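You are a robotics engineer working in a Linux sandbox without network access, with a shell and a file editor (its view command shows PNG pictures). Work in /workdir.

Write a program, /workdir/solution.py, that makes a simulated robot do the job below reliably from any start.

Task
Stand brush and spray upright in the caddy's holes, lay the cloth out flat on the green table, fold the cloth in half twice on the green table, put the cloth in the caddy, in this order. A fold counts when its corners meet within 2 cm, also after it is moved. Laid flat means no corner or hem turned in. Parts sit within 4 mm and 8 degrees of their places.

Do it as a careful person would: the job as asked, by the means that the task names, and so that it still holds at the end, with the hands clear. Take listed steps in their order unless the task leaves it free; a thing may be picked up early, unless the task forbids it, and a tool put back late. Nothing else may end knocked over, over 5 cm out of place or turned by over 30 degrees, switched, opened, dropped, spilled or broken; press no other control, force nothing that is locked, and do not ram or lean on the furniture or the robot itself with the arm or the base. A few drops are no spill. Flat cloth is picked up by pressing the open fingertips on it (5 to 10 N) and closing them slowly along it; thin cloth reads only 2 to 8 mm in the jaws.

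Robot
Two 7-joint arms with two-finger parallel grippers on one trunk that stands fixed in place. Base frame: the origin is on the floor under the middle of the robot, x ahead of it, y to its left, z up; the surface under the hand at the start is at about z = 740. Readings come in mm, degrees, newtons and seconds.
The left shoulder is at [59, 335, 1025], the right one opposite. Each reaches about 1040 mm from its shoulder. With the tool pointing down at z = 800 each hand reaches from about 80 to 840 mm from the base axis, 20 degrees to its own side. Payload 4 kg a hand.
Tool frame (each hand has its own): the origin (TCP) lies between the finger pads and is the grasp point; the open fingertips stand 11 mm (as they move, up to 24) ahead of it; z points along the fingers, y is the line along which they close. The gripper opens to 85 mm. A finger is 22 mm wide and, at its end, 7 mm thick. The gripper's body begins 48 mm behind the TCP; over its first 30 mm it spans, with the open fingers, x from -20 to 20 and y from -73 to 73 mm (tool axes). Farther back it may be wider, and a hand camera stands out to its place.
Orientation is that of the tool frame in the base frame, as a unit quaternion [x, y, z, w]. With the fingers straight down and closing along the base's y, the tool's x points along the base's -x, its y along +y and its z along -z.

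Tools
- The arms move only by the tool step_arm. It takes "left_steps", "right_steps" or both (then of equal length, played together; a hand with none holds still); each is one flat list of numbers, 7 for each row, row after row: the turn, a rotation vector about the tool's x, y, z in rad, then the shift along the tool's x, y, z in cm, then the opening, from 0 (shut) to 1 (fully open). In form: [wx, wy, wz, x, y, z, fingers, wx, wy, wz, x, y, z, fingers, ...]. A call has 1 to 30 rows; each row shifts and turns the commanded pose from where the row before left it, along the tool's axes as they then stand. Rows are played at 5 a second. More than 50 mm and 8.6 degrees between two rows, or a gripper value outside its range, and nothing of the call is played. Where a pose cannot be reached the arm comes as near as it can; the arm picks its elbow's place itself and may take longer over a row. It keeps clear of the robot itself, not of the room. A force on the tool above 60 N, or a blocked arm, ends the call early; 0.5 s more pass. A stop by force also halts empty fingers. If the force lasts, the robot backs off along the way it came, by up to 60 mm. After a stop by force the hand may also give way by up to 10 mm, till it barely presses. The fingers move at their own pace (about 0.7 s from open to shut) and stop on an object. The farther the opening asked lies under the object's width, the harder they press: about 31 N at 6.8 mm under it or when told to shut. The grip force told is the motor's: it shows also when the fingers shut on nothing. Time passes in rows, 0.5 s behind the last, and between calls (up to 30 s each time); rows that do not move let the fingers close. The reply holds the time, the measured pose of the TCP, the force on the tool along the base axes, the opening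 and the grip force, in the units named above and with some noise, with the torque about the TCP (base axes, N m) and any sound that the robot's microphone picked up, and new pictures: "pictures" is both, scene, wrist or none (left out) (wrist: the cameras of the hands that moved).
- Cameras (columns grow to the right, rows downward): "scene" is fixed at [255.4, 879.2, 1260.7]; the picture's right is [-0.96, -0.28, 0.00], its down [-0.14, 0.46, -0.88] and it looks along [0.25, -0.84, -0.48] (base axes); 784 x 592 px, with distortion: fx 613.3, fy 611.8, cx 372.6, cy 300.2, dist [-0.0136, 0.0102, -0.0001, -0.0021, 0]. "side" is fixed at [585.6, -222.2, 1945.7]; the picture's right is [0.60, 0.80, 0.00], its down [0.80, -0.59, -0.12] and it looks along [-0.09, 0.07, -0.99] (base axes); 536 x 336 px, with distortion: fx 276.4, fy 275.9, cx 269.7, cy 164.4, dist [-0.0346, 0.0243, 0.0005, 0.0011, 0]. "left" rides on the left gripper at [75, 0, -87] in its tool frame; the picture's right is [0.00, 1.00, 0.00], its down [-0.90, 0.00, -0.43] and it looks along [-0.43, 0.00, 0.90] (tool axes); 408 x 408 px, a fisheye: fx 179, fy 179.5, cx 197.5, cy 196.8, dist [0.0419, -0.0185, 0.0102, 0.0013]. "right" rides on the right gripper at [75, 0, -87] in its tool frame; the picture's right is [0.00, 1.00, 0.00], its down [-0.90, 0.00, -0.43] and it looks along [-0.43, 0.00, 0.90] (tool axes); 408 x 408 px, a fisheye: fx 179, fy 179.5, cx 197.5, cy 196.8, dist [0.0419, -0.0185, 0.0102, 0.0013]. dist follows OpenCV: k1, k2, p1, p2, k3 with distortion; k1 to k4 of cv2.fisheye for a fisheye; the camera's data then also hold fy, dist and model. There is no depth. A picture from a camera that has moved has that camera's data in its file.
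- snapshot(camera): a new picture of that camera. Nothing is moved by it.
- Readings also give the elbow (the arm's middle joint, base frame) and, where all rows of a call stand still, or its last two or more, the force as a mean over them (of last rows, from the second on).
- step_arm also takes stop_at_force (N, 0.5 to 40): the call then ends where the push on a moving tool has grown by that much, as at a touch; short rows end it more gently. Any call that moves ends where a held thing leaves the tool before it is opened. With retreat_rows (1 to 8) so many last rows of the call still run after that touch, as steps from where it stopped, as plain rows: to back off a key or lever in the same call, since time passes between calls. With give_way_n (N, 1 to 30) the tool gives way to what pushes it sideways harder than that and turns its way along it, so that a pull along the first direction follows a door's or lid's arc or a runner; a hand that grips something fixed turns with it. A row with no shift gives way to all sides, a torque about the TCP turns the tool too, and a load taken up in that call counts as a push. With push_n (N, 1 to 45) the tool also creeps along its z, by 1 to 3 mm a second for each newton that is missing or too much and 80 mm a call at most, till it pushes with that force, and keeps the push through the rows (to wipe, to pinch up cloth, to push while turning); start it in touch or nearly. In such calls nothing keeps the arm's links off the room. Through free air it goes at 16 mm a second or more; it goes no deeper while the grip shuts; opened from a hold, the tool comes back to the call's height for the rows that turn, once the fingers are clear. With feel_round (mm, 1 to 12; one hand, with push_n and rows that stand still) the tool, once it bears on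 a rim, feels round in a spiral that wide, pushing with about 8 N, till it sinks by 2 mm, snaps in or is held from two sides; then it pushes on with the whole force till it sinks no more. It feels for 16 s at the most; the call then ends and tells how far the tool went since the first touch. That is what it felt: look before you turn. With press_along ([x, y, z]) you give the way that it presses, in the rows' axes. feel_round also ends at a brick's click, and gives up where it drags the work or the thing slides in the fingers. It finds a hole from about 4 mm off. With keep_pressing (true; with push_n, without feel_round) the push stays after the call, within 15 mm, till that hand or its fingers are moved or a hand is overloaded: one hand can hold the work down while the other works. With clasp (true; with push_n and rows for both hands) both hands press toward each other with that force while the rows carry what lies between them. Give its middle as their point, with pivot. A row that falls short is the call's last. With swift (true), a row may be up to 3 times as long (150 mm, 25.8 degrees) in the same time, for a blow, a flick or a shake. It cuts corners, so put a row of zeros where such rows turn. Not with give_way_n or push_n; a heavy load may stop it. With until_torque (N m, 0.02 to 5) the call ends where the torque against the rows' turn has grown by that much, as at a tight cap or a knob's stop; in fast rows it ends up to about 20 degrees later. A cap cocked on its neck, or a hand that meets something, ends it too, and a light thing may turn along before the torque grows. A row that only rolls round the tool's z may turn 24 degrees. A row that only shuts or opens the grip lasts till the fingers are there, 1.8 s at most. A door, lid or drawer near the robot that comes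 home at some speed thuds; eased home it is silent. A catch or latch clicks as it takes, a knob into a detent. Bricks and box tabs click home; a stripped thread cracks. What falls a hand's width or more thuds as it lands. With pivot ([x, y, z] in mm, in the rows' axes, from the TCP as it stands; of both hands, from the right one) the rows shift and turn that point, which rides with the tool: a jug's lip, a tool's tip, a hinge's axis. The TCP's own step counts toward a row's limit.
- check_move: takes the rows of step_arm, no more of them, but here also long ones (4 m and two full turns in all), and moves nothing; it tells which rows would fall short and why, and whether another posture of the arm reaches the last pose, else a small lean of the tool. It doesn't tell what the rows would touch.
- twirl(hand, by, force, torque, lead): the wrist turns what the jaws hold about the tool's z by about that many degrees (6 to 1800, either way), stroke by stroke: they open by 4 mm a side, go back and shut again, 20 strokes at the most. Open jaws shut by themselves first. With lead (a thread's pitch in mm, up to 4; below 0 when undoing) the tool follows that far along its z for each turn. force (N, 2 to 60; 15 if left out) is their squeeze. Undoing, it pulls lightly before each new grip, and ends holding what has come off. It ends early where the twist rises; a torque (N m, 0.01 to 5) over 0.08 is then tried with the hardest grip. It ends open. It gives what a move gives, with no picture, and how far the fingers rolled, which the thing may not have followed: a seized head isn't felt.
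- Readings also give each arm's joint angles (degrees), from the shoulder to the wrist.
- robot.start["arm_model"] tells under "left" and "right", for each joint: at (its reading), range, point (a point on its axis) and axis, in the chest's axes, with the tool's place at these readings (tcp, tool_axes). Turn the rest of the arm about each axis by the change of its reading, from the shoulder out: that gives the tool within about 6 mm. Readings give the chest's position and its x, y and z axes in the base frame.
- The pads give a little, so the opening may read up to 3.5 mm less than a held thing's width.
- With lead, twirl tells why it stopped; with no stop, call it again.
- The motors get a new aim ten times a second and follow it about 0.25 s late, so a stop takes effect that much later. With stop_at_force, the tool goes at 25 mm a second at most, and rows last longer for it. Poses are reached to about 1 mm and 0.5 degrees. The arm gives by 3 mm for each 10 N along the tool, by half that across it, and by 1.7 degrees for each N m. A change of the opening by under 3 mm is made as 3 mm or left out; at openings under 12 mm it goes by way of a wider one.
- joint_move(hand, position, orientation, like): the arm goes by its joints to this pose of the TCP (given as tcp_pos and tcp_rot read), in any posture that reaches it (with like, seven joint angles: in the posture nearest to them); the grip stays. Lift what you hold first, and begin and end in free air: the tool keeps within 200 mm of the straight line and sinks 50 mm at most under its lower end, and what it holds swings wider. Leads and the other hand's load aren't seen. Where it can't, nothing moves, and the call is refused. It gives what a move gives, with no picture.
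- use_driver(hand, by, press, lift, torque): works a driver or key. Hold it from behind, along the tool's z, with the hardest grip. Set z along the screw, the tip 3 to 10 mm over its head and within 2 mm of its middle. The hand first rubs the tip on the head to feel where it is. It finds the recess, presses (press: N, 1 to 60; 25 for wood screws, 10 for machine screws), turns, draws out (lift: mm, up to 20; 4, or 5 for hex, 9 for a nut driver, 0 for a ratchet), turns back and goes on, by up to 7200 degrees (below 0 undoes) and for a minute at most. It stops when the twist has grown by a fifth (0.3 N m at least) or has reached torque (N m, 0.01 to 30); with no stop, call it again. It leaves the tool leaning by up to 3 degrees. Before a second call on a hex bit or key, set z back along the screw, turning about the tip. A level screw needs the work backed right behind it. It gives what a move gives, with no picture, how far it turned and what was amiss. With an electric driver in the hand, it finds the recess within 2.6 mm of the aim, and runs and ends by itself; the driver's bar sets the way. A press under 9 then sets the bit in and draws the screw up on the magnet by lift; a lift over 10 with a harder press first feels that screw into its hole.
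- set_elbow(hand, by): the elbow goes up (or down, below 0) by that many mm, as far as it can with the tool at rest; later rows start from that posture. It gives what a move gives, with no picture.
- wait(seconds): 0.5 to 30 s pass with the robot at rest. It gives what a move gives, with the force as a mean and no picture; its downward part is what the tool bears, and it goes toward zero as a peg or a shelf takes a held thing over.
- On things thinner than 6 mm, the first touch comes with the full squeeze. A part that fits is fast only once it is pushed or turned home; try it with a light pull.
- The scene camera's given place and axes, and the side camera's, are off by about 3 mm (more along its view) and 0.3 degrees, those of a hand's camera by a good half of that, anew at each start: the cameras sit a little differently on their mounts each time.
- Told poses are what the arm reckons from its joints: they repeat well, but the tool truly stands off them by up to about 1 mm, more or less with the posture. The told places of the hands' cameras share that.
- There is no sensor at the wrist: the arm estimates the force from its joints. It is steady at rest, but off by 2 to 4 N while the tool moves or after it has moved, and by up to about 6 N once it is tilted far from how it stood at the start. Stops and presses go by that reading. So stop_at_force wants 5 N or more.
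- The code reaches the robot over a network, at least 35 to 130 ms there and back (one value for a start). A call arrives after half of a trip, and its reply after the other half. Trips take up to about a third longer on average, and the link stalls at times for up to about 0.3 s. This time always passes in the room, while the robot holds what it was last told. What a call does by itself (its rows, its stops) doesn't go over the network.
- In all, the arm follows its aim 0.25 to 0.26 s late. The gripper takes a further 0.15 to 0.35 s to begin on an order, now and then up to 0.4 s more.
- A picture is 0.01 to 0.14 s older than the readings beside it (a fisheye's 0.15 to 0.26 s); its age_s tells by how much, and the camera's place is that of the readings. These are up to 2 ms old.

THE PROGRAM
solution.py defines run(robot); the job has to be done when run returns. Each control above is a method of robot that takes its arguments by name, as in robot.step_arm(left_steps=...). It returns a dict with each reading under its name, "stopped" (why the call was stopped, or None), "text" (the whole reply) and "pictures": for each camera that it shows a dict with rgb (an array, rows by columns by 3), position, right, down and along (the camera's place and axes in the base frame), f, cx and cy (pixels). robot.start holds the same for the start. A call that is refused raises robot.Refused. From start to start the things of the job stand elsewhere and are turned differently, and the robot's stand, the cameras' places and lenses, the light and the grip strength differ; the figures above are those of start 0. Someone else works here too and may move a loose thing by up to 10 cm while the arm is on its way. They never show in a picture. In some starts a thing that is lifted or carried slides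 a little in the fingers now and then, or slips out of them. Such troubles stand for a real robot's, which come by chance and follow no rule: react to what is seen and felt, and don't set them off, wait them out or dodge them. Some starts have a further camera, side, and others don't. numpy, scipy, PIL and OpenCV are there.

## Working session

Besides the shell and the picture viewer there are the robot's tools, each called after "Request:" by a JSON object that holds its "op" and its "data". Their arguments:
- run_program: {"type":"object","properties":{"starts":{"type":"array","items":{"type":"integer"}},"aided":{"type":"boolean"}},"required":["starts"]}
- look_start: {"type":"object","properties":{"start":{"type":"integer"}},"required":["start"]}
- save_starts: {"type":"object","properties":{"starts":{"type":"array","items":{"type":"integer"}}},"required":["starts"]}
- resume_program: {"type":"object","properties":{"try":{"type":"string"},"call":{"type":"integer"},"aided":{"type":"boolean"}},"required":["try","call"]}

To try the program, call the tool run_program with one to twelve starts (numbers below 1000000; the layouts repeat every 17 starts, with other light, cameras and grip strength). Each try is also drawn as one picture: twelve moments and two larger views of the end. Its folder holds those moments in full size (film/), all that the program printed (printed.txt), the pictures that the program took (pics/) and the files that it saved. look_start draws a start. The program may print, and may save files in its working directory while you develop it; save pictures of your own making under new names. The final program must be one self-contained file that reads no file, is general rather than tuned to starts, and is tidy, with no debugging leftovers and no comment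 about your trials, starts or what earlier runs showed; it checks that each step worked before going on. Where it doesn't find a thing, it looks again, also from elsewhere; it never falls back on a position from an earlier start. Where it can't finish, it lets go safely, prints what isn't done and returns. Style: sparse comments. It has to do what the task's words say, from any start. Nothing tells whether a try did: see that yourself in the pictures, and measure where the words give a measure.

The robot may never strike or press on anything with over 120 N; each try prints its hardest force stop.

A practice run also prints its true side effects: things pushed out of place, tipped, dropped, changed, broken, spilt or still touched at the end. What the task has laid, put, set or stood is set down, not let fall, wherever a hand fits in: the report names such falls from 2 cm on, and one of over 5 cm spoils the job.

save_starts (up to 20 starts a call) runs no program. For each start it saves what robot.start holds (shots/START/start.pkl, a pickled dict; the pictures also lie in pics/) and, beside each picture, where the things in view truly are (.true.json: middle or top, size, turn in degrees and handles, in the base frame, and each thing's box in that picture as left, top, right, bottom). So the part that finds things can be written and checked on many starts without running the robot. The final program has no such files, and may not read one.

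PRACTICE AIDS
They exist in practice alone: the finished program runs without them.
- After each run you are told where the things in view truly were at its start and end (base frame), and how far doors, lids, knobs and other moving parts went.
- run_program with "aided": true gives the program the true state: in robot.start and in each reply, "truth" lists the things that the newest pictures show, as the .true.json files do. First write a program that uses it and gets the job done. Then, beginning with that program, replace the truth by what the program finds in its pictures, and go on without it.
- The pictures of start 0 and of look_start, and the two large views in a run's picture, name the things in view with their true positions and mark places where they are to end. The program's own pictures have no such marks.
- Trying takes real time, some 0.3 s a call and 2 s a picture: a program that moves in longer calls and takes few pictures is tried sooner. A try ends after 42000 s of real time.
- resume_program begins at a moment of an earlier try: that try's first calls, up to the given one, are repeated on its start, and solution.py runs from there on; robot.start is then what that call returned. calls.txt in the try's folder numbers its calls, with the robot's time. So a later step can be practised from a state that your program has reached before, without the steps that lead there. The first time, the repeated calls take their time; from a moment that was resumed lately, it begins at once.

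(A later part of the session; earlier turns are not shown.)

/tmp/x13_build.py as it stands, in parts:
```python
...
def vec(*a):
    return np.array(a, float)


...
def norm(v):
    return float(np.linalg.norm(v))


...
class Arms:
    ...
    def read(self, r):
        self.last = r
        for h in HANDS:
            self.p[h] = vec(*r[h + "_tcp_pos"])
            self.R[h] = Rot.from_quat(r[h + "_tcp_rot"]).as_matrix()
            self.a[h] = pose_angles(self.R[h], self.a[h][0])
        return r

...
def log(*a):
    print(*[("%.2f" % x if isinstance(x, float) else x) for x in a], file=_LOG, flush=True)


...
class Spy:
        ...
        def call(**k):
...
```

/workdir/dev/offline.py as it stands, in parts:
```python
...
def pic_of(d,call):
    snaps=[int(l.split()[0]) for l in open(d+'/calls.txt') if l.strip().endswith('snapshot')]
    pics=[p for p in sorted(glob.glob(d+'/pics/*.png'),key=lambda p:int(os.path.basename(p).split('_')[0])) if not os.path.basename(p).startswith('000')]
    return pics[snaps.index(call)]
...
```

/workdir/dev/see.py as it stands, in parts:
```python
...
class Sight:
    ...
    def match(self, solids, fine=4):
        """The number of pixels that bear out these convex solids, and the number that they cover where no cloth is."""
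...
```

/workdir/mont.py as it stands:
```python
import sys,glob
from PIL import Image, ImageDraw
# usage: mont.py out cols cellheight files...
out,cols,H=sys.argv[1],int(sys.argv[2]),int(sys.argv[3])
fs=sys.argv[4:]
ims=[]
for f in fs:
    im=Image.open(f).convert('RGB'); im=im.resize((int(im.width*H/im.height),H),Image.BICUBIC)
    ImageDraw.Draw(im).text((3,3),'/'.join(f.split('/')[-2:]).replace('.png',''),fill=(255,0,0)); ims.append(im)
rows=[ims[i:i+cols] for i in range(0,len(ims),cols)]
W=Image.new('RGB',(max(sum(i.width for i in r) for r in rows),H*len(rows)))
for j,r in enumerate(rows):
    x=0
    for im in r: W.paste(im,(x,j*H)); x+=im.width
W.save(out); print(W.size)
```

```bash
cd /workdir; mkdir -p dev/old/r050; cp dev/*.py dev/old/r050/; cat b3.py; python3 b3.py 050 | cut -c1-900
```

```text
import sys,re,glob
for f in sorted(glob.glob(f'/workdir/runs/{sys.argv[1]}_start*/log.txt'),key=lambda f:int(f.split('start')[1].split('/')[0])):
    k=f.split('start')[1].split('/')[0]
    if len(sys.argv)>2 and k not in sys.argv[2:]: continue
    out=[]; on=False
    for l in open(f):
        l=l.strip()
        if l.startswith('stage?'):
            on=True
            m=re.match(r'stage\? area (\S+) stray (\S+) skew (\S+) whole (\S+) \[(.*)\] gaps \[(.*)\] open (\S+)',l)
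            a=float(m.group(1)); g=[round(float(x)) for x in m.group(6).split()]
            out.append('\n A%.2f'%a+('' if a<0.2 else ' st%.0f'%float(m.group(2)))+(' sk%.0f'%float(m.group(3)) if float(m.group(3))>18 and a>0.9 else '')+(' %s'%[round(float(x)) for x in m.group(5).split()] if 0.23<a<0.6 else '')+(' gaps%s'%(g if g[-1]<90 else g[:2]) if g[1]<45 and a>0.2 else '')+('' if m.group(4)=='True' else ' NOTWHOLE'))
        elif not on: continue
        elif l.startswith('slack'):
            a,b=re.findall(r'\[(.*?)\]',l); a=a.replace(',','').split(); b=[int(x) for x in b.split(',')]
            out.append(','.join(a[:3])+'|'+','.join(a[3:])+(' B%d'%max(b) if max(b)>5 else ''))
        elif l.startswith('=='):
            p=l.split(); out.append(f"{p[1]}{p[2]}" + (f"#{p[3][5:]}" if p[2] not in('hang','hung','wipe') else ''))
        elif l.startswith('#'):
            m=re.search(r'j\[[^\]]*\] ([a-zA-Z].*)$',l)
            if "'like'" in l: out.append('JM')
            if m:
                t=m.group(1)
                if 'stops so far' in t[:14] or 'goes on pressing' in t or 'keeps pressing' in t: continue
                out.append('' if 'changed by as much' in t else '!'+l.split()[0]+('LOST' if 'left the tool' in t else ' '+re.sub(r'approached as far as the arm can|hand out of reach|\(1 is at[^)]*\)','',t)[:80]))
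        elif l.startswith(('area','grips','closeup','span','peek h')): pass
        elif l.startswith('tip'): out.append('' if '[' in l else 'NOTIP')
        elif l.startswith('pinched'): out.append('w'+'/'.join(l.split()[1:]))
        elif l.startswith('peek'):
            import numpy as np, json
            c=np.array(json.loads(re.search(r'\[\[.*\]\]',l).group(0))); g=sorted(round(float(np.linalg.norm(c[i]-c[j]))) for i in range(4) for j in range(i))
            out.append('<%s %d>'%(''.join(re.match(r'peek (\D+)',l).group(1).split())[:5],g[-1]))
        elif l.startswith('taut'): out.append('t%.0f'%float(l.split()[1]))
        else: out.append(l.replace('stroke ','')[:90])
    print('##',k,' '.join(x for x in out if x).replace(' \n','\n'))
## 117 
 A0.17 03first#38 w2.9:34 04hang 05hang 06hang t356 07tentB#74 w2.3:34 t270
 A0.77 st11 85,72,66|-1,0,4 08relay-1#86 w2.1:35/2.3:34
 A0.95 st12 23,12,19|1,-2,0 09wipe 23@-176
 A1.00 st6 -1,-3,7|-1,-2,1 camera [3.6 2. ] true [3.1 2.6] edge 1.1
 A0.99 st7 0,-2,8|0,-1,2 10slant#113 raised? -43:4.1/0.0 46:5.9/1.0 11halve#113 line -178 w2.3:34/2.3:34
 A0.50 st4 [158, 159, 315, 321] gaps[5, 6] 12quarter#126 13overhang#135 over 24 22:-6 12:-11 <scoop 319> w2.3:35 depth 17.21 <down 41>
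 A0.25 st4 [156, 156, 158, 164] gaps[6, 6, 11, 22, 22, 24] 14stow#148 15overhang#157 over 30 24:-4 25:-4 24:5 18:20 <scoop 24> w3.9:35 <in 41> JM
 A0.25 st3 [150, 156, 161, 162] gaps[5, 8, 11, 19, 22, 23] 16end4#173 in hole? brush 0.50 ([477.0, -240.0, 801.0], 0) in hole? spray 0.46 ([476.0, -320.0, 800.0], 0) end real 2509.61 t 369.90 done 6
## 118 
 A0.19 03first#36 w3.2:34 04hang t306 05tentA#53 w2.2:34 t243
 A0.92 st12 sk23 19,16,10|13,7,24 06wipe 19@-7
 A0.94 st8 sk22 0,12,11|18,9,12 07wipe 18@84
 A0.95 st5 sk23 7,10,8|6,6,13 08wipe 13@83
 A0.96 st5 7,9,3|8,5,1 camera [2.3 0.4] true [2.6 1.5] edge 1.0
 A0.96 st5 8,9,5|9,7,4 09slant#95 raised? -141:4.0/1.0 128:2.5/0.0 10halve#95 line -7 w2.5:34/2.5:35
 A0.49 st10 [154, 156, 314, 325] gaps[10, 12] 11quarter#107 12overhang#116 over 23 25:-4 16:4 <scoop 328> w2.5:34 depth 17.33 <down 19>
 A0.25 st2 [154, 154, 159, 161] gaps[6, 7, 8, 8, 11, 14] 13stow#129 14overhang#138 over 29 22:3 19:-6 22:-4 22:1 <scoop 16> w4.0:35 <in 24>
 A0.25 st4 [150, 157, 160, 163] gaps[7, 8, 9, 9, 13, 15] 15end4#152 in hole? brush 0.44 ([528.0, -340.0, 801.0], 0) in hole? spray 0.70 ([528.0, -419.0, 800.0], 0) end real 1795.58 t 284.40 done 6
## 119 
 A0.22 st36 03first#36 w2.1:19 04hang !#48LOST
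 A0.25 st26 [86, 162, 200, 233] 05first#53 weak 6.5:4 w4.7:19 06hang t330 07tentB#71 08hang t327 09tentA#83 10hang t329 11tentB#98 w2.1:19 t255
 A0.78 st8 49,64,85|4,5,5 12relay-1#110 w2.3:19/2.3:20
 A0.83 st24 39,62,40|13,3,4 B7 13wipe 62@-177
 A0.97 st6 8,4,6|5,4,6 camera [0.9 3.8] true [0.9 3.6] edge -1.0
 A0.96 st6 11,5,7|7,4,7 14slant#137 raised? -43:4.6/4.0 46:3.6/2.0 15halve#137 line -178 w2.3:19/2.3:19 JM
 A0.50 st3 [154, 155, 318, 320] gaps[4, 12] 16quarter#151 17overhang#160 over 23 24:-3 17:-8 <scoop 320> w2.9:20 depth 16.69 <down 42>
 A0.25 st3 [156, 157, 158, 159] gaps[8, 8, 14, 15, 20, 27] 18stow#173 19overhang#182 over 27 26:12 25:21 19:0 24:5 <scoop 27> w4.4:19 <in 42> JM
 A0.25 st2 [156, 156, 157, 159] gaps[3, 9, 11, 13, 18, 20] 20end4#198 in hole? brush 0.50 ([478.0, -290.0, 801.0], 0) in hole? spray 0.48 ([478.0, -369.0, 800.0], 0) end real 2872.49 t 424.60 done 6
## 120 
 A0.15 03first#36 weak 4.8:3 w3.2:32 04hang 05hang t363 06tentA#63 07hang t358 08tentB#76 w0.0:10 09hang t367 10tentA#93
 A0.47 st64 [39, 222, 322, 416] 11first#97 w2.4:32 12hang t357 13tentB#114 w2.0:32 t254
 A0.77 st12 47,58,98|6,9,17 14relay-1#126 weak 6.8:7 w2.4:33/3.6:6
 A0.83 st9 51,50,45|4,5,3 15wipe 51@-179
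 A0.95 st9 4,8,17|2,5,5 16wipe 17@-179
 A0.97 st4 5,5,6|3,2,4 camera [2.3 0.5] true [1.6 0.3] edge -0.7
 A0.96 st4 6,7,7|4,3,5 17slant#162 raised? -45:6.1/4.0 45:4.7/1.0 18halve#162 line 89 w2.4:32/2.0:32
 A0.49 st8 [151, 156, 317, 322] gaps[7, 7] 19quarter#175 20overhang#184 over 24 26:-7 21:-3 <scoop 320> w2.4:32 depth 16.14 <down 23>
 A0.25 st2 [155, 158, 159, 161] gaps[3, 6, 7, 10, 11, 14] 21stow#196 22overhang#205 over 29 20:3 22:-6 25:11 23:9 <scoop 17> w4.0:32 <in 26>
 A0.25 st3 [157, 158, 160, 160] gaps[2, 7, 9, 10, 17, 18] 23end4#219 in hole? brush 0.56 ([528.0, -240.0, 801.0], 0) in hole? spray 0.69 ([528.0, -320.0, 800.0], 0) end real 3616.97 t 486.90 done 6
## 121 
 A0.17 03first#37 w8.4:12 04hang 05hang t335 06tentB#63 weak 3.1:4 w2.4:24 !#70LOST t264
 A0.31 st60 [95, 98, 237, 266] 07first#78 w2.4:25 08hang t347 09tentA#94 weak 2.9:3 w2.4:25 t254
 A0.88 st13 33,33,25|2,7,15 10wipe 33@1
 A0.95 st5 3,12,21|2,6,3 11wipe 21@1
 A0.96 st4 10,9,2|6,7,3 camera [1.9 0.6] true [2.9 1.5] edge -0.5
 A0.95 st3 10,10,5|5,8,4 12slant#130 raised? -133:4.0/1.0 136:1.4/0.0 13halve#130 line 1 weak 2.9:2 w2.4:24/2.4:25 JM
 A0.49 st4 [155, 157, 312, 316] gaps[3, 4] 14quarter#145 15overhang#154 over 25 23:-4 24:0 <scoop 316> w2.9:24 depth 16.38 <down 22>
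 A0.24 st3 [153, 156, 158, 162] gaps[3, 3, 5, 11, 12, 14] 16stow#166 17overhang#175 over 28 17:-8 23:10 24:1 21:-1 <scoop 20> weak 4.8:7 w4.0:25 <in 32> JM
 A0.24 st2 [152, 154, 156, 161] gaps[1, 2, 3, 12, 13, 15] 18end4#192 in hole? brush 0.48 ([478.0, -289.0, 801.0], 0) in hole? spray 0.58 ([478.0, -370.0, 800.0], 0) end real 2900.20 t 411.00 done 6
## 122 
 A0.22 st38 03first#36 weak 6.8:9 w5.0:29 04hang 05hang t343 06tentA#63 07hang t331 08tentB#76 09hang t331 10tentA#88 w2.2:29 t260
 A0.56 st60 [188, 242, 294, 304] 11first#100 w2.5:29 12hang t355 13tentB#117 14hang t349 15tentA#129 16hang t363 17tentB#142 w1.1:30 !#148LOST
 A0.32 st36 [82, 186, 260, 288] 18first#154 weak 4.3:4 w2.9:29 19hang t328 20tentA#171 w2.5:30 t239
 A0.75 st18 22,48,45|76,32,28 21relay1#183 w3.6:29/2.5:29
 A0.86 st7 47,35,30|6,10,0 22wipe 47@0
 A0.95 st6 sk20 7,7,9|10,6,0 camera [1.9 1.1] true [ 3.5 -0.4] edge 0.2
 A0.95 st6 sk21 9,7,10|10,7,1 23slant#210 raised? -132:-8.2/0.0 137:5.2/4.0 24halve#210 line 0 weak 2.9:3 w2.5:29/2.5:30
 A0.50 st4 [153, 157, 313, 323] gaps[6, 10] 25quarter#223 26overhang#232 over 25 24:-9 21:-1 <scoop 320> w2.5:30 depth 17.95 <down 25>
 A0.25 st3 [155, 158, 159, 160] gaps[4, 8, 9, 10, 13, 14] 27stow#245 28overhang#254 over 30 22:-3 18:-3 24:8 27:5 <scoop 13> weak 4.7:6 w4.0:29 <in 17>
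 A0.24 st4 [149, 154, 155, 160] gaps[5, 8, 10, 12, 12, 15] 29end4#269 in hole? brush 0.52 ([527.0, -290.0, 801.0], 0) in hole? spray 0.59 ([528.0, -371.0, 800.0], 0) end real 4781.74 t 582.40 done 6
## 123 
 A0.18 03first#51 w4.8:42 04hang 05hang t334 06tentB#75 w1.7:10 t270
 A0.78 st10 60,56,78|2,7,23 07relay-1#87 w2.0:42/8.2:27
 A0.79 st16 82,56,56|-1,4,8 08wipe 82@-179
 A0.95 st9 4,9,13|0,6,12 09wipe 13@179
 A0.96 st4 6,7,7|1,6,11 camera [1.6 0.8] true [1.1 1.2] edge -1.3
 A0.95 st5 7,7,8|2,8,11 10slant#122 raised? -45:0.7/0.0 44:5.4/4.0 11halve#122 line -179 w2.0:43/2.0:42
 A0.49 st2 [153, 155, 315, 318] gaps[9, 10] 12quarter#134 13overhang#143 over 22 25:1 17:-4 <scoop 323> w2.4:43 depth 18.07 <down 18>
 A0.24 st2 [154, 154, 155, 158] gaps[3, 7, 8, 9, 14, 16] 14stow#155 15overhang#164 over 24 24:-4 23:-2 23:1 26:7 <scoop 17> w4.1:42 <in 19>
 A0.25 st3 [156, 157, 159, 161] gaps[6, 8, 9, 10, 13, 16] 16end4#178 in hole? brush 0.60 ([529.0, -290.0, 801.0], 0) in hole? spray 0.55 ([527.0, -370.0, 800.0], 0) end real 2427.69 t 369.70 done 6
## 124 
 A0.20 st19 03first#39 weak 6.5:8 w5.7:16 04hang 05hang t354 06tentA#63 w2.3:21 t247
 A0.67 st33 12,37,24|130,72,20 B9 07wipe 130@-90
 A0.68 st33 11,34,19|128,69,15 B10 08wipe 69@92
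 A0.71 st37 14,36,32|133,47,14 B17 09wipe 32@19
 A0.72 st15 13,27,21|134,60,9 B13 10wipe 60@-86
 A0.72 st20 17,31,23|134,57,13 B14 11wipe 31@10
 A0.71 st17 14,26,18|137,59,15 B13 12first#110 w2.3:21 13hang t374 14tentB#127 w1.9:21 t263
 A0.76 st17 62,64,82|2,12,19 B13 15relay-1#139 w9.1:22/9.9:15
 A0.80 st6 60,58,63|-3,3,1 16wipe 63@-177
 A0.93 st11 40,16,3|0,3,2 17wipe 40@-175
 A0.96 st8 4,8,6|5,4,4 camera [ 2.1 -0.1] true [1.8 0.9] edge 0.5
 A0.95 st8 5,10,7|5,6,5 18slant#174 raised? -44:3.0/0.0 45:2.6/0.0 19halve#174 line -177 weak 2.7:4 w2.3:22/2.3:21
 A0.49 st5 [155, 155, 313, 324] gaps[8, 10] 20quarter#188 21overhang#197 over 25 24:-7 15:-8 <scoop 321> w2.7:16 depth 21.26 <down 27>
 A0.24 st2 [154, 156, 157, 160] gaps[9, 10, 11, 14, 17, 23] 22stow#210 23overhang#219 over 27 23:-4 23:-4 23:8 22:14 <scoop 25> weak 4.9:4 w4.2:21 <in 27>
 A0.24 st6 [152, 153, 156, 160] gaps[8, 12, 13, 13, 18, 23] 24end4#234 in hole? brush 0.35 ([477.0, -389.0, 801.0], 0) in hole? spray 0.47 ([477.0, -471.0, 800.0], 0) end real 3204.04 t 506.30 done 6
## 125 
 A0.16 03first#38 w6.4:13 04hang 05hang t343 06tentB#65 07hang t347 08tentA#77 w2.0:42 t241
 A0.33 st74 [64, 152, 308, 373] 09first#89 weak 3.2:5 w2.4:42 10hang t371 11tentB#107 w2.0:42 t269
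 A0.72 st16 98,68,71|6,18,14 12relay-1#119 w7.6:15/2.0:42
 A0.81 st16 53,61,48|7,3,7 13wipe 53@176
 A0.94 st15 5,11,24|8,2,5 14wipe 24@173
 A0.96 st4 sk21 9,9,3|1,4,7 camera [2.8 0.3] true [0.7 0.2] edge 4.7
 A0.95 st4 sk20 10,10,4|3,5,9 15slant#153 raised? -46:0.2/0.0 43:3.8/1.0 16halve#153 line 176 w2.0:43/2.0:42
 A0.50 st4 [156, 157, 316, 323] gaps[7, 12] 17quarter#166 18overhang#175 over 18 20:-14 14:0 <scoop 322> w2.4:42 depth 18.86 <down 29>
 A0.25 st3 [155, 156, 157, 161] gaps[7, 9, 10, 14, 16, 16] 19stow#188 20overhang#197 over 23 21:-3 18:-10 21:13 22:5 <scoop 21> w4.0:37 <in 25> JM
 A0.25 st3 [156, 156, 159, 161] gaps[8, 8, 10, 13, 15, 16] 21end4#213 in hole? brush 0.40 ([478.0, -291.0, 801.0], 0) in hole? spray 0.49 ([478.0, -370.0, 800.0], 0) end real 3319.63 t 458.20 done 6
## 126 
 A0.17 03first#39 w2.7:34 04hang 05hang t304 06tentA#64 w2.0:34 t247
 A0.83 st29 10,38,54|46,5,21 B8 07wipe 54@0
 A0.87 st32 7,29,10|41,11,27 B7 08wipe 41@-96
 A0.87 st32 7,32,10|40,9,27 B7 09wipe 32@0
 A0.90 st20 5,12,3|45,14,27 B7 10first#97 w2.4:34 11hang t377 12tentB#114 w2.4:35 t267
 A0.36 st67 [101, 236, 266, 353] 13first#126 w2.4:34 14hang t342 15tentA#143 w2.0:34 t229
 A0.90 st21 20,32,6|10,5,25 16wipe 20@-4
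 A0.94 st13 sk25 2,15,6|11,8,12 17wipe 15@-3
 A0.96 st4 3,2,4|8,7,9 camera [0.3 0.6] true [-2.3  1.7] edge -0.1
 A0.95 st5 sk19 5,3,3|9,8,10 18slant#178 raised? -136:4.6/1.0 133:4.1/0.0 19halve#178 line -3 w2.4:34/2.4:34
 A0.49 st4 [153, 153, 315, 326] gaps[10, 11] 20quarter#190 21overhang#199 over 26 26:-2 15:2 <scoop 325> w2.4:35 depth 16.94 <down 18>
 A0.25 st3 [153, 156, 158, 160] gaps[8, 9, 11, 11, 12, 14] 22stow#212 23overhang#221 over 26 19:-1 23:-3 24:10 24:8 <scoop 16> weak 4.8:6 w4.1:34 <in 27>
 A0.23 st3 [143, 148, 156, 161] gaps[10, 11, 12, 14, 14, 18] 24end4#236 in hole? brush 0.45 ([527.0, -290.0, 801.0], 0) in hole? spray 0.56 ([528.0, -370.0, 800.0], 0) end real 3371.20 t 482.00 done 6
## 127 
 A0.21 st43 04first#50 weak 5.6:6 w3.2:42 05hang t324 06tentB#69 w2.0:43 t256
 A0.73 st14 86,74,59|12,15,13 07relay-1#81 w2.0:42/2.0:42
 A0.84 st18 52,54,31|2,3,1 08wipe 52@177
 A0.92 st25 5,33,24|6,4,1 09wipe 24@178
 A0.95 st24 6,22,4|7,3,-1 10wipe 22@177
 A0.97 st4 4,3,7|2,6,1 camera [0.5 1.3] true [-1.6 -0.2] edge -1.9
 A0.96 st4 6,3,7|4,7,4 11slant#122 raised? -47:4.0/0.0 42:4.1/2.0 12halve#122 line 177 w2.0:43/2.0:42
 A0.50 st3 [157, 159, 314, 320] gaps[7, 8] 13quarter#135 14overhang#144 over 27 24:-6 23:1 <scoop 315> w2.4:42 depth 18.39 <down 21>
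 A0.25 st2 [155, 156, 156, 159] gaps[4, 5, 6, 7, 9, 10] 15stow#157 16overhang#166 over 25 17:9 22:6 25:5 20:2 <scoop 10> w4.0:42 <in 17> JM
 A0.25 st6 [155, 156, 161, 164] gaps[6, 6, 6, 7, 13, 13] 17end4#182 in hole? brush 0.52 ([479.0, -290.0, 801.0], 0) in hole? spray 0.61 ([478.0, -370.0, 800.0], 0) end real 2335.73 t 377.80 done 6
## 128 
 A0.22 st33 03first#36 weak 3.6:5 w2.4:34 04hang 05hang t379 06tentA#61 w0.0:32 07hang t335 08tentB#79 w1.6:40 t239
 A0.66 st26 72,56,46|76,67,52 09wipe 72@11
 A0.67 st29 66,52,46|75,67,51 B17 10wipe 66@10
 A0.67 st29 66,51,46|73,65,50 B18 11wipe 73@103
 A0.67 st28 70,54,44|69,65,53 B17 12wipe 65@-78
 A0.66 st26 73,57,46|70,70,51 B16 13wipe 57@12
 A0.67 st26 66,55,44|72,69,53 B24 14wipe 44@12
 A0.67 st29 65,54,45|75,67,49 B21 15wipe 49@-80
 A0.67 st28 66,57,46|73,64,50 B24 16first#140 w2.4:41 17hang t363 18tentA#156 w2.4:40 t251
 A0.73 st21 29,56,60|75,25,17 B6 19wipe 75@-94
 A0.76 st19 19,49,61|83,17,14 20relay1#175 w2.4:40/2.8:41
 A0.91 st7 19,24,19|5,5,2 21wipe 19@-1
 A0.95 st8 3,8,17|4,6,7 22wipe 17@0
 A0.96 st5 7,7,2|6,6,1 camera [ 0.6 -2. ] true [ 1.6 -3.5] edge -0.2
 A0.96 st5 7,9,3|7,8,3 23slant#209 raised? -135:4.0/2.0 134:1.3/0.0 24halve#209 line 0 weak 2.8:3 w2.0:40/2.0:40
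 A0.50 st5 [156, 157, 319, 321] gaps[7, 9] 25quarter#222 26overhang#231 over 27 24:4 28:-3 <scoop 318> w2.4:40 depth 16.61 <down 34>
 A0.25 st2 [154, 155, 158, 160] gaps[4, 6, 7, 8, 11, 11] 27stow#244 28overhang#253 over 26 26:0 23:-3 18:-5 23:5 <scoop 13> w4.0:33 <in 15> JM
 A0.25 st2 [156, 157, 159, 160] gaps[6, 6, 8, 11, 12, 14] 29end4#269 in hole? brush 0.46 ([478.0, -290.0, 801.0], 0) in hole? spray 0.65 ([478.0, -370.0, 800.0], 0) end real 3688.63 t 578.40 done 6
```

```bash
cd /workdir; ls runs/050_start117 runs/050_start117/film; python3 mont.py /tmp/m.png 3 520 runs/050_start117/{11_halve,12_quarter,14_stow}.png runs/050_start119/{15_halve,16_quarter,18_stow}.png; grep -E "^==" runs/050_start117/log.txt | tail -8;  grep -E "^==" runs/050_start119/log.txt | tail -8; grep -E "^==" runs/050_start124/log.txt | tail -8
```

```text
runs/050_start117:
03_first.png
04_hang.png
05_hang.png
06_hang.png
07_tentB.png
08_relay-1.png
09_wipe.png
10_slant.png
11_halve.png
12_quarter.png
13_overhang.png
14_stow.png
15_overhang.png
16_end4.png
calls.txt
film
film.png
log.txt
pics
printed.txt
solution.py

runs/050_start117/film:
00_0s.png
01_20s.png
02_45s.png
03_64s.png
04_84s.png
05_126s.png
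06_149s.png
07_195s.png
08_234s.png
09_281s.png
10_348s.png
11_370s.png
(2028, 1040)
== 09 wipe call=97 t=209.7 real=1615 true [[586, 202, 742], [590, -113, 741], [298, -123, 743], [294, 190, 747]] top 757.0 open 0.94
== 10 slant call=113 t=243.7 real=1725 true [[586, 199, 742], [590, -114, 741], [276, -124, 741], [283, 190, 747]] top 752.0 open 0.99
== 11 halve call=113 t=243.7 real=1725 true [[586, 199, 742], [590, -114, 741], [276, -124, 741], [283, 190, 747]] top 752.0 open 0.99
== 12 quarter call=126 t=281.4 real=1969 true [[279, -118, 745], [277, -112, 745], [275, 202, 742], [279, 199, 741]] top 748.0 open 0.51
== 13 overhang call=135 t=296.5 real=2049 true [[351, 155, 745], [349, 161, 745], [353, 473, 734], [359, 463, 729]] top 749.0 open 0.51
== 14 stow call=148 t=320.2 real=2192 true [[350, 154, 744], [348, 160, 744], [351, 151, 749], [358, 166, 763]] top 765.0 open 0.25
== 15 overhang call=157 t=333.6 real=2261 true [[366, 475, 736], [371, 476, 736], [363, 475, 745], [377, 469, 760]] top 763.0 open 0.25
== 16 end4 call=173 t=366.7 real=2501 true [[277, -190, 749], [282, -190, 749], [273, -193, 755], [285, -202, 767]] top 767.0 open 0.25
== 13 wipe call=121 t=260.6 real=2070 true [[307, -153, 741], [305, 146, 744], [585, 161, 743], [586, -153, 745]] top 764.0 open 0.84
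== 14 slant call=137 t=295.8 real=2181 true [[280, -162, 743], [274, 149, 753], [582, 160, 743], [587, -153, 745]] top 753.0 open 0.98
== 15 halve call=137 t=295.8 real=2181 true [[280, -162, 743], [274, 149, 753], [582, 160, 743], [587, -153, 745]] top 753.0 open 0.98
== 16 quarter call=151 t=335.3 real=2365 true [[280, 156, 742], [281, 152, 741], [286, -164, 745], [280, -157, 752]] top 754.0 open 0.51
== 17 overhang call=160 t=350.7 real=2435 true [[353, 423, 737], [354, 416, 732], [355, 103, 745], [349, 110, 752]] top 754.0 open 0.51
== 18 stow call=173 t=375.4 real=2584 true [[350, 101, 755], [351, 113, 764], [355, 98, 742], [351, 102, 747]] top 764.0 open 0.26
== 19 overhang call=182 t=389.2 real=2654 true [[363, 425, 752], [375, 424, 761], [361, 418, 740], [365, 423, 745]] top 761.0 open 0.27
== 20 end4 call=198 t=421.6 real=2863 true [[272, -246, 759], [283, -248, 765], [272, -246, 748], [274, -245, 750]] top 765.0 open 0.26
== 17 wipe call=158 t=342.6 real=2287 true [[583, 164, 741], [585, -151, 741], [307, -159, 741], [270, 151, 747]] top 766.0 open 0.93
== 18 slant call=174 t=378.4 real=2392 true [[583, 163, 741], [583, -152, 741], [270, -159, 741], [273, 153, 747]] top 749.0 open 0.97
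== 19 halve call=174 t=378.4 real=2392 true [[583, 163, 741], [583, -152, 741], [270, -159, 741], [273, 153, 747]] top 749.0 open 0.97
== 20 quarter call=188 t=415.3 real=2637 true [[283, -162, 742], [283, -152, 743], [282, 162, 742], [283, 154, 741]] top 750.0 open 0.5
== 21 overhang call=197 t=430.1 real=2700 true [[347, 5, 742], [347, 16, 743], [354, 325, 733], [355, 316, 732]] top 750.0 open 0.51
== 22 stow call=210 t=455.4 real=2842 true [[346, 4, 742], [346, 13, 743], [348, 8, 752], [351, 20, 758]] top 758.0 open 0.26
== 23 overhang call=219 t=469.3 real=2926 true [[357, 324, 736], [366, 324, 736], [362, 324, 748], [374, 323, 754]] top 755.0 open 0.26
== 24 end4 call=234 t=502.9 real=3191 true [[271, -344, 746], [279, -346, 747], [273, -350, 757], [285, -353, 762]] top 763.0 open 0.26
```

View /workdir/runs/050_start117/film.png

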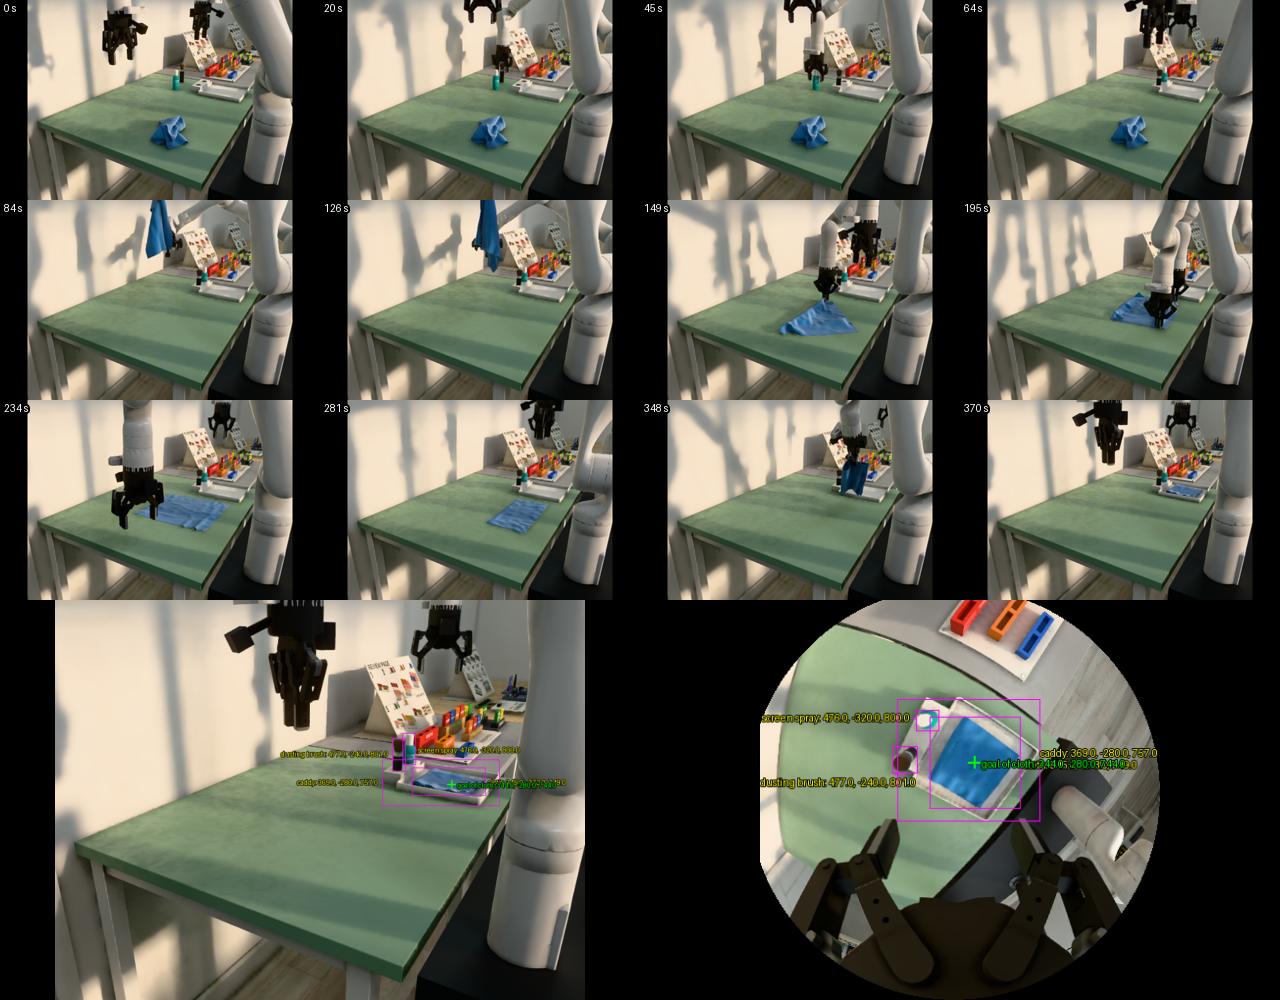

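```bash
cd /workdir; cat > b10.py <<'E'
import sys,re,glob,json,numpy as np
rows=[]
for f in sorted(glob.glob('/workdir/runs/0[45][0-9]_start*/log.txt')):
    run=f.split('/')[-2]
    if int(run[:3])<int(sys.argv[1]): continue
    L=open(f).read().split('\n')
    way=1; rec=None
    for l in L:
        m=re.match(r'== \d+ (\S+) call.*true (\[\[.*\]\]) top',l)
        if l.strip().startswith('line') and rec is not None: rec['line']=int(l.split()[1])
        if not m: continue
        tag,c=m.group(1),np.array(json.loads(m.group(2)),float)
        if tag.startswith('tent'): way=1
        if tag.startswith('relay'): way=int(tag[5:])
        if tag=='halve': rec={'flat':c,'way':way,'run':run,'line':90}
        if rec is None: continue
        if tag=='quarter': rec['strip']=c
        if tag=='stow': rec['pack']=c
        if tag=='end4' and 'pack' in rec: rec['tray']=c; rows.append(rec)
def mx(c,n=3): return max(np.linalg.norm((c[i]-c[j])[:n]) for i in range(4) for j in range(i))
for r in rows:
    c=r['flat']; d=c[:,:2]-c[:,:2].mean(0)
    name=['%s%s'%('F' if x>0 else 'N','L' if y>0 else 'R') for x,y in d]
    a=np.radians(90-r['line']); R=np.array([[np.cos(a),-np.sin(a)],[np.sin(a),np.cos(a)]]); e=d@R.T
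    order=[{(1,0):0,(0,0):1,(0,1):2,(1,1):3}[(int(x>0),int(y>0))] for x,y in e]
    idx=np.argsort(order)
    print(r['run'],'way%+d'%r['way'],'line%4d'%r['line'],' '.join('%s%d:%2d'%(name[i],i,c[i,2]-741) for i in idx),'| strip',(r['strip'][idx,2]-741).astype(int),'pack',(r['pack'][idx,2]-741).astype(int),'%2.0f/%2.0f'%(mx(r['pack']),mx(r['pack'],2)),'tray',(r['tray'][idx,2]-745).astype(int),'%2.0f/%2.0f'%(mx(r['tray']),mx(r['tray'],2)))
E
python3 b10.py 44
```

```text
045_start100 way+1 line  90 FR1: 0 NR2: 2 NL3: 2 FL0: 1 | strip [1 3 4 0] pack [0 1 2 8]  9/ 8 tray [0 2 3 8] 10/ 6
045_start104 way-1 line  90 FR0: 1 NR3: 0 NL2: 0 FL1:14 | strip [1 1 2 0] pack [ 1  1  4 15] 21/15 tray [ 1  3  5 14] 23/19
045_start90 way-1 line  90 FR1: 1 NR0: 0 NL3: 0 FL2:10 | strip [0 0 0 1] pack [ 0  0  5 27] 35/22 tray [ 0  3  7 23] 33/26
045_start90 way-1 line  90 FR3: 3 NR0: 0 NL1: 0 FL2: 5 | strip [0 2 8 0] pack [ 0  2  6 10] 13/11 tray [ 0  2  7 13] 17/13
045_start92 way+1 line  90 FR2: 0 NR3:13 NL0: 5 FL1: 1 | strip [ 2 15  5  0] pack [ 1 13 13 16] 18/10 tray [ 2 12 13 13] 14/ 9
045_start93 way+1 line  90 FR2: 0 NR3: 0 NL0: 6 FL1: 1 | strip [0 2 4 0] pack [0 2 4 9] 13/11 tray [ 0  2  5 10] 12/11
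045_start93 way+1 line  90 FR2: 3 NR1:10 NL0: 0 FL3: 0 | strip [ 0 13  1  0] pack [ 0  8 13 13] 16/10 tray [ 0  8 12 13] 15/ 7
045_start94 way-1 line  90 FR1: 0 NR0: 4 NL3: 0 FL2:16 | strip [0 9 0 0] pack [-4  2 10 21] 26/12 tray [ 0  6 12 22] 26/18
045_start96 way+1 line  90 FR0: 0 NR1: 5 NL2: 1 FL3: 1 | strip [2 7 2 1] pack [ 2  2  7 10] 11/ 8 tray [ 2  5 10 13] 14/ 9
045_start96 way+1 line  90 FR0:15 NR3: 6 NL2: 9 FL1: 0 | strip [ 0 14 10  0] pack [ 0  5  7 12] 13/ 6 tray [ 0  5  7 12] 15/10
045_start98 way+1 line  90 FR0: 0 NR1: 2 NL2: 0 FL3: 2 | strip [0 0 2 0] pack [0 1 4 9] 15/11 tray [0 1 5 9] 13/10
045_start99 way+1 line  90 FR3: 0 NR0: 0 NL1:11 FL2: 1 | strip [ 0  0 13  1] pack [ 0  0  4 18] 32/32 tray [ 1  0  4 17] 32/32
049_start105 way-1 line  90 FR1: 4 NR0: 0 NL3: 0 FL2: 0 | strip [6 2 0 0] pack [1 4 7 0] 16/14 tray [ 2  6 10  0] 14/10
049_start106 way+1 line  90 FR1: 1 NR2: 0 NL3: 0 FL0: 0 | strip [0 2 3 1] pack [0 2 7 8]  8/ 4 tray [ 0  2  8 10] 13/ 9
049_start107 way-1 line  90 FR0: 2 NR3: 0 NL2: 0 FL1: 6 | strip [0 0 0 0] pack [ 2  9 11  0] 14/11 tray [ 3  9 10  0] 13/11
049_start108 way-1 line  90 FR0: 5 NR3: 0 NL2: 2 FL1: 0 | strip [12  0  0  1] pack [ 6  9 10  0] 10/ 6 tray [ 9  9 10  0] 12/ 6
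049_start109 way-1 line  90 FR3: 5 NR2: 3 NL1: 0 FL0: 0 | strip [7 4 0 3] pack [3 2 7 2] 15/14 tray [4 4 7 2] 15/15
049_start110 way+1 line  90 FR0: 0 NR3: 2 NL2: 8 FL1: 1 | strip [ 5  5 11  0] pack [ 4  5  9 18] 16/ 8 tray [ 5  6  9 16] 13/ 8
049_start112 way+1 line  90 FR3: 0 NR0: 2 NL1: 0 FL2: 0 | strip [1 2 5 4] pack [ 0  2  8 12] 13/ 5 tray [ 2  4  9 11] 14/10
049_start113 way+1 line  90 FR3: 2 NR0: 0 NL1: 8 FL2: 0 | strip [2 3 7 0] pack [ 0  1  2 14] 18/11 tray [ 0  1  3 11] 17/14
049_start114 way+1 line  90 FR1: 0 NR2: 0 NL3: 4 FL0: 4 | strip [0 0 7 0] pack [ 0  0  3 14] 17/13 tray [ 1  0  3 15] 16/12
049_start115 way+1 line  90 FR2: 0 NR3:14 NL0: 0 FL1: 2 | strip [ 2 19  2  0] pack [ 0 13 19 21] 22/13 tray [ 0 13 17 18] 20/ 8
049_start116 way+1 line  90 FR3: 4 NR0: 2 NL1: 5 FL2: 0 | strip [ 0  3 10  3] pack [0 0 5 7]  8/ 6 tray [0 0 3 5] 10/ 9
050_start117 way-1 line-178 FL0: 1 FR1: 0 NR2: 0 NL3: 6 | strip [4 4 1 0] pack [ 3  3  8 22] 24/17 tray [ 4  4 10 22] 23/15
050_start118 way+1 line  -7 NR1: 1 NL2: 0 FL3: 1 FR0: 0 | strip [0 0 5 1] pack [0 1 4 8] 14/11 tray [0 0 4 7] 15/13
050_start119 way-1 line-178 FL2: 2 FR3: 4 NR0: 2 NL1:12 | strip [ 4 11  1  0] pack [ 1  6 14 23] 27/16 tray [ 3  5 14 20] 20/11
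050_start120 way-1 line  89 FR1: 4 NR0: 2 NL3: 0 FL2: 1 | strip [0 5 2 0] pack [ 0  4 10 12] 14/ 7 tray [ 0  7 13 15] 18/11
050_start121 way+1 line   1 NR0: 1 NL3: 0 FL2: 2 FR1: 0 | strip [0 2 2 0] pack [ 0  2  3 13] 14/ 6 tray [ 0  2  3 14] 15/ 6
050_start122 way+1 line   0 NR1: 0 NL0: 4 FL3: 0 FR2: 4 | strip [4 5 1 0] pack [ 0  2 10 12] 14/ 9 tray [ 0  1  9 12] 15/10
050_start123 way-1 line-179 FL0: 4 FR1: 0 NR2: 0 NL3: 0 | strip [0 2 5 0] pack [0 2 3 9] 16/13 tray [ 0  2  4 10] 16/13
050_start124 way-1 line-177 FL0: 0 FR1: 0 NR2: 0 NL3: 6 | strip [1 2 1 0] pack [ 1  2 11 17] 23/17 tray [ 1  2 12 17] 23/17
050_start125 way-1 line 176 FL1: 1 FR0: 0 NR3: 0 NL2: 2 | strip [0 1 4 0] pack [ 0  1  9 16] 16/12 tray [ 0  2  9 15] 16/11
050_start126 way+1 line  -3 NR1: 1 NL0: 0 FL3: 0 FR2: 5 | strip [1 2 2 0] pack [ 1  1  9 11] 14/11 tray [ 1  0 11 14] 18/12
050_start127 way-1 line 177 FL3: 2 FR2: 0 NR1: 0 NL0: 0 | strip [1 6 2 0] pack [1 5 6 9] 10/ 9 tray [2 7 7 9] 13/13
050_start128 way+1 line   0 NR2: 2 NL1: 0 FL0: 3 FR3: 0 | strip [2 3 5 0] pack [0 1 4 8] 11/10 tray [ 0  1  5 10] 14/11
```

```bash
cd /workdir; cat dev/offline.py; ls runs/050_start117/pics | tail -30 | tr '\n' ' '; grep -n -B6 "slant" runs/050_start117/log.txt | cut -c1-250; python3 mont.py /tmp/m.png 4 408 runs/050_start117/pics/{110,113}_left.png runs/050_start119/pics/{134,137}_left.png runs/050_start118/pics/0{92,95}_left.png runs/050_start122/pics/{207,210}_left.png
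```

```text
import json,glob,sys,os,pickle
for f in ('base','motion','geom','shape','see'): exec(open(f'/workdir/dev/{f}.py').read())
np.set_printoptions(precision=1, suppress=True, linewidth=200)
def loadcam(png):
    d=json.load(open(png[:-4]+'.json')); d['rgb']=cv2.imread(png)[...,::-1]; return Cam(d)
def truth(s):
    T={}
    for f in glob.glob(f'/workdir/shots/{s}/pics/*.true.json'):
        for t in json.load(open(f))['things']:
            if 'centre' in t or t['name']!='caddy': T[t['name']]=t
    return T
def pic_of(d,call):
    snaps=[int(l.split()[0]) for l in open(d+'/calls.txt') if l.strip().endswith('snapshot')]
    pics=[p for p in sorted(glob.glob(d+'/pics/*.png'),key=lambda p:int(os.path.basename(p).split('_')[0])) if not os.path.basename(p).startswith('000')]
    return pics[snaps.index(call)]
import re
def surveys(d,tags='first|end\\d|relay-?1|wipe|halve|quarter|stow'):
    """(number, tag, cam, box, true corners, open) of each survey in a run folder"""
    L=open(d+'/log.txt').read()
    e=[int(x) for x in re.search(r'table \((.*?)\)',L).group(1).split(',')]
    snaps=[int(l.split()[0]) for l in open(d+'/calls.txt') if l.strip().endswith('snapshot')]
    pics=[p for p in sorted(glob.glob(d+'/pics/*.png'),key=lambda p:int(os.path.basename(p).split('_')[0])) if not os.path.basename(p).startswith('000')]
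    for m in re.finditer(r'== (\d+) (%s) call=(\d+) .*true (\[.*\]\]) top (\S+) open (\S+)'%tags,L):
        k=max(i for i,x in enumerate(snaps) if x<=int(m.group(3)))
        yield m.group(1),m.group(2),pics[k-1],(e[0]-40,e[1],e[2],e[3]+40),np.array(eval(m.group(4)),float),float(m.group(6))
165_left.json 165_left.png 169_left.json 169_left.png 175_left.json 175_left.png 178_left.json 178_left.png 179_right.json 179_right.png 181_left.json 181_left.png 189_left.json 189_left.png 192_left.json 192_left.png 197_scene.json 197_scene.png 198_right.json 198_right.png 200_right.json 200_right.png 206_right.json 206_right.png 207_right.json 207_right.png 208_right.json 208_right.png 209_right.json 209_right.png 120-  #107 t=234.0  | l [359.3, 483.8, 892.4] F[-1.0, 1.3, 0.3] w85.3 g0.0 j[-17, 16, 13, 120, -5, 44, 54]
121-   edge 1.1
122-  #109 t=237.3  | l [359.7, 39.7, 1074.2] F[-0.5, 3.0, 1.0] w85.3 g0.0 j[38, 15, -8, 84, 2, 81, -46] | r [400.0, -286.9, 1039.8] F[1.2, -0.1, -0.6] w40.0 g0.1 j[21, 6, 15, 102, -1, 72, -65]
123-   stage? area 0.994 stray 6.6 skew 16.2 whole True [306.2 313.4 314.6 315.7] gaps [303. 313. 314. 314. 432. 448.] open 0.99
124-   slack [0, -2, 8, 0, -1, 2] [0, 0, 0, 0]
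125-  #112 t=243.7  | l [540.1, 37.9, 872.0] F[-0.1, 1.1, 2.4] w85.3 g0.1 j[24, 36, -26, 105, 68, 38, 82] | r [400.0, -286.8, 1039.8] F[2.3, -2.3, -2.3] w40.0 g0.1 j[21, 6, 15, 102, -1, 72, -65]
126:== 10 slant call=113 t=243.7 real=1725 true [[586, 199, 742], [590, -114, 741], [276, -124, 741], [283, 190, 747]] top 752.0 open 0.99Traceback (most recent call last):
  File "/workdir/mont.py", line 8, in <module>
    im=Image.open(f).convert('RGB'); im=im.resize((int(im.width*H/im.height),H),Image.BICUBIC)
       ~~~~~~~~~~^^^
    fp = builtins.open(filename, "rb")
FileNotFoundError: [Errno 2] No such file or directory: 'runs/050_start117/pics/110_left.png'
```

```bash
cd /workdir; cat > /tmp/sl.py <<'E'
exec(open('/workdir/dev/offline.py').read())
def slants(run='050'):
    for d in sorted(glob.glob(f'/workdir/runs/{run}_start*')):
        L=open(d+'/log.txt').read()
        e=[int(x) for x in re.search(r'table \((.*?)\)',L).group(1).split(',')]
        err=re.findall(r'camera \[(.*?)\]',L)
        for m in re.finditer(r'== (\d+) slant call=(\d+) .*true (\[.*\]\]) top',L):
            c=int(m.group(2))
            yield d,pic_of(d,c-3),pic_of(d,c),(e[0]-40,e[1],e[2],e[3]+70),np.array(eval(m.group(3)),float),vec(*map(float,err[0].split()))
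if __name__=='__main__':
    ims=[]
    for d,a,b,box,tc,err in list(slants())[:4]:
        print(a,b); ims.append(np.vstack([cv2.imread(a),cv2.imread(b)]))
    cv2.imwrite('/tmp/m.png',np.hstack(ims))
E
python3 /tmp/sl.py
```

```text
/workdir/runs/050_start117/pics/136_left.png /workdir/runs/050_start117/pics/139_left.png
/workdir/runs/050_start118/pics/114_left.png /workdir/runs/050_start118/pics/118_left.png
/workdir/runs/050_start119/pics/164_left.png /workdir/runs/050_start119/pics/168_left.png
/workdir/runs/050_start120/pics/193_left.png /workdir/runs/050_start120/pics/196_left.png
```

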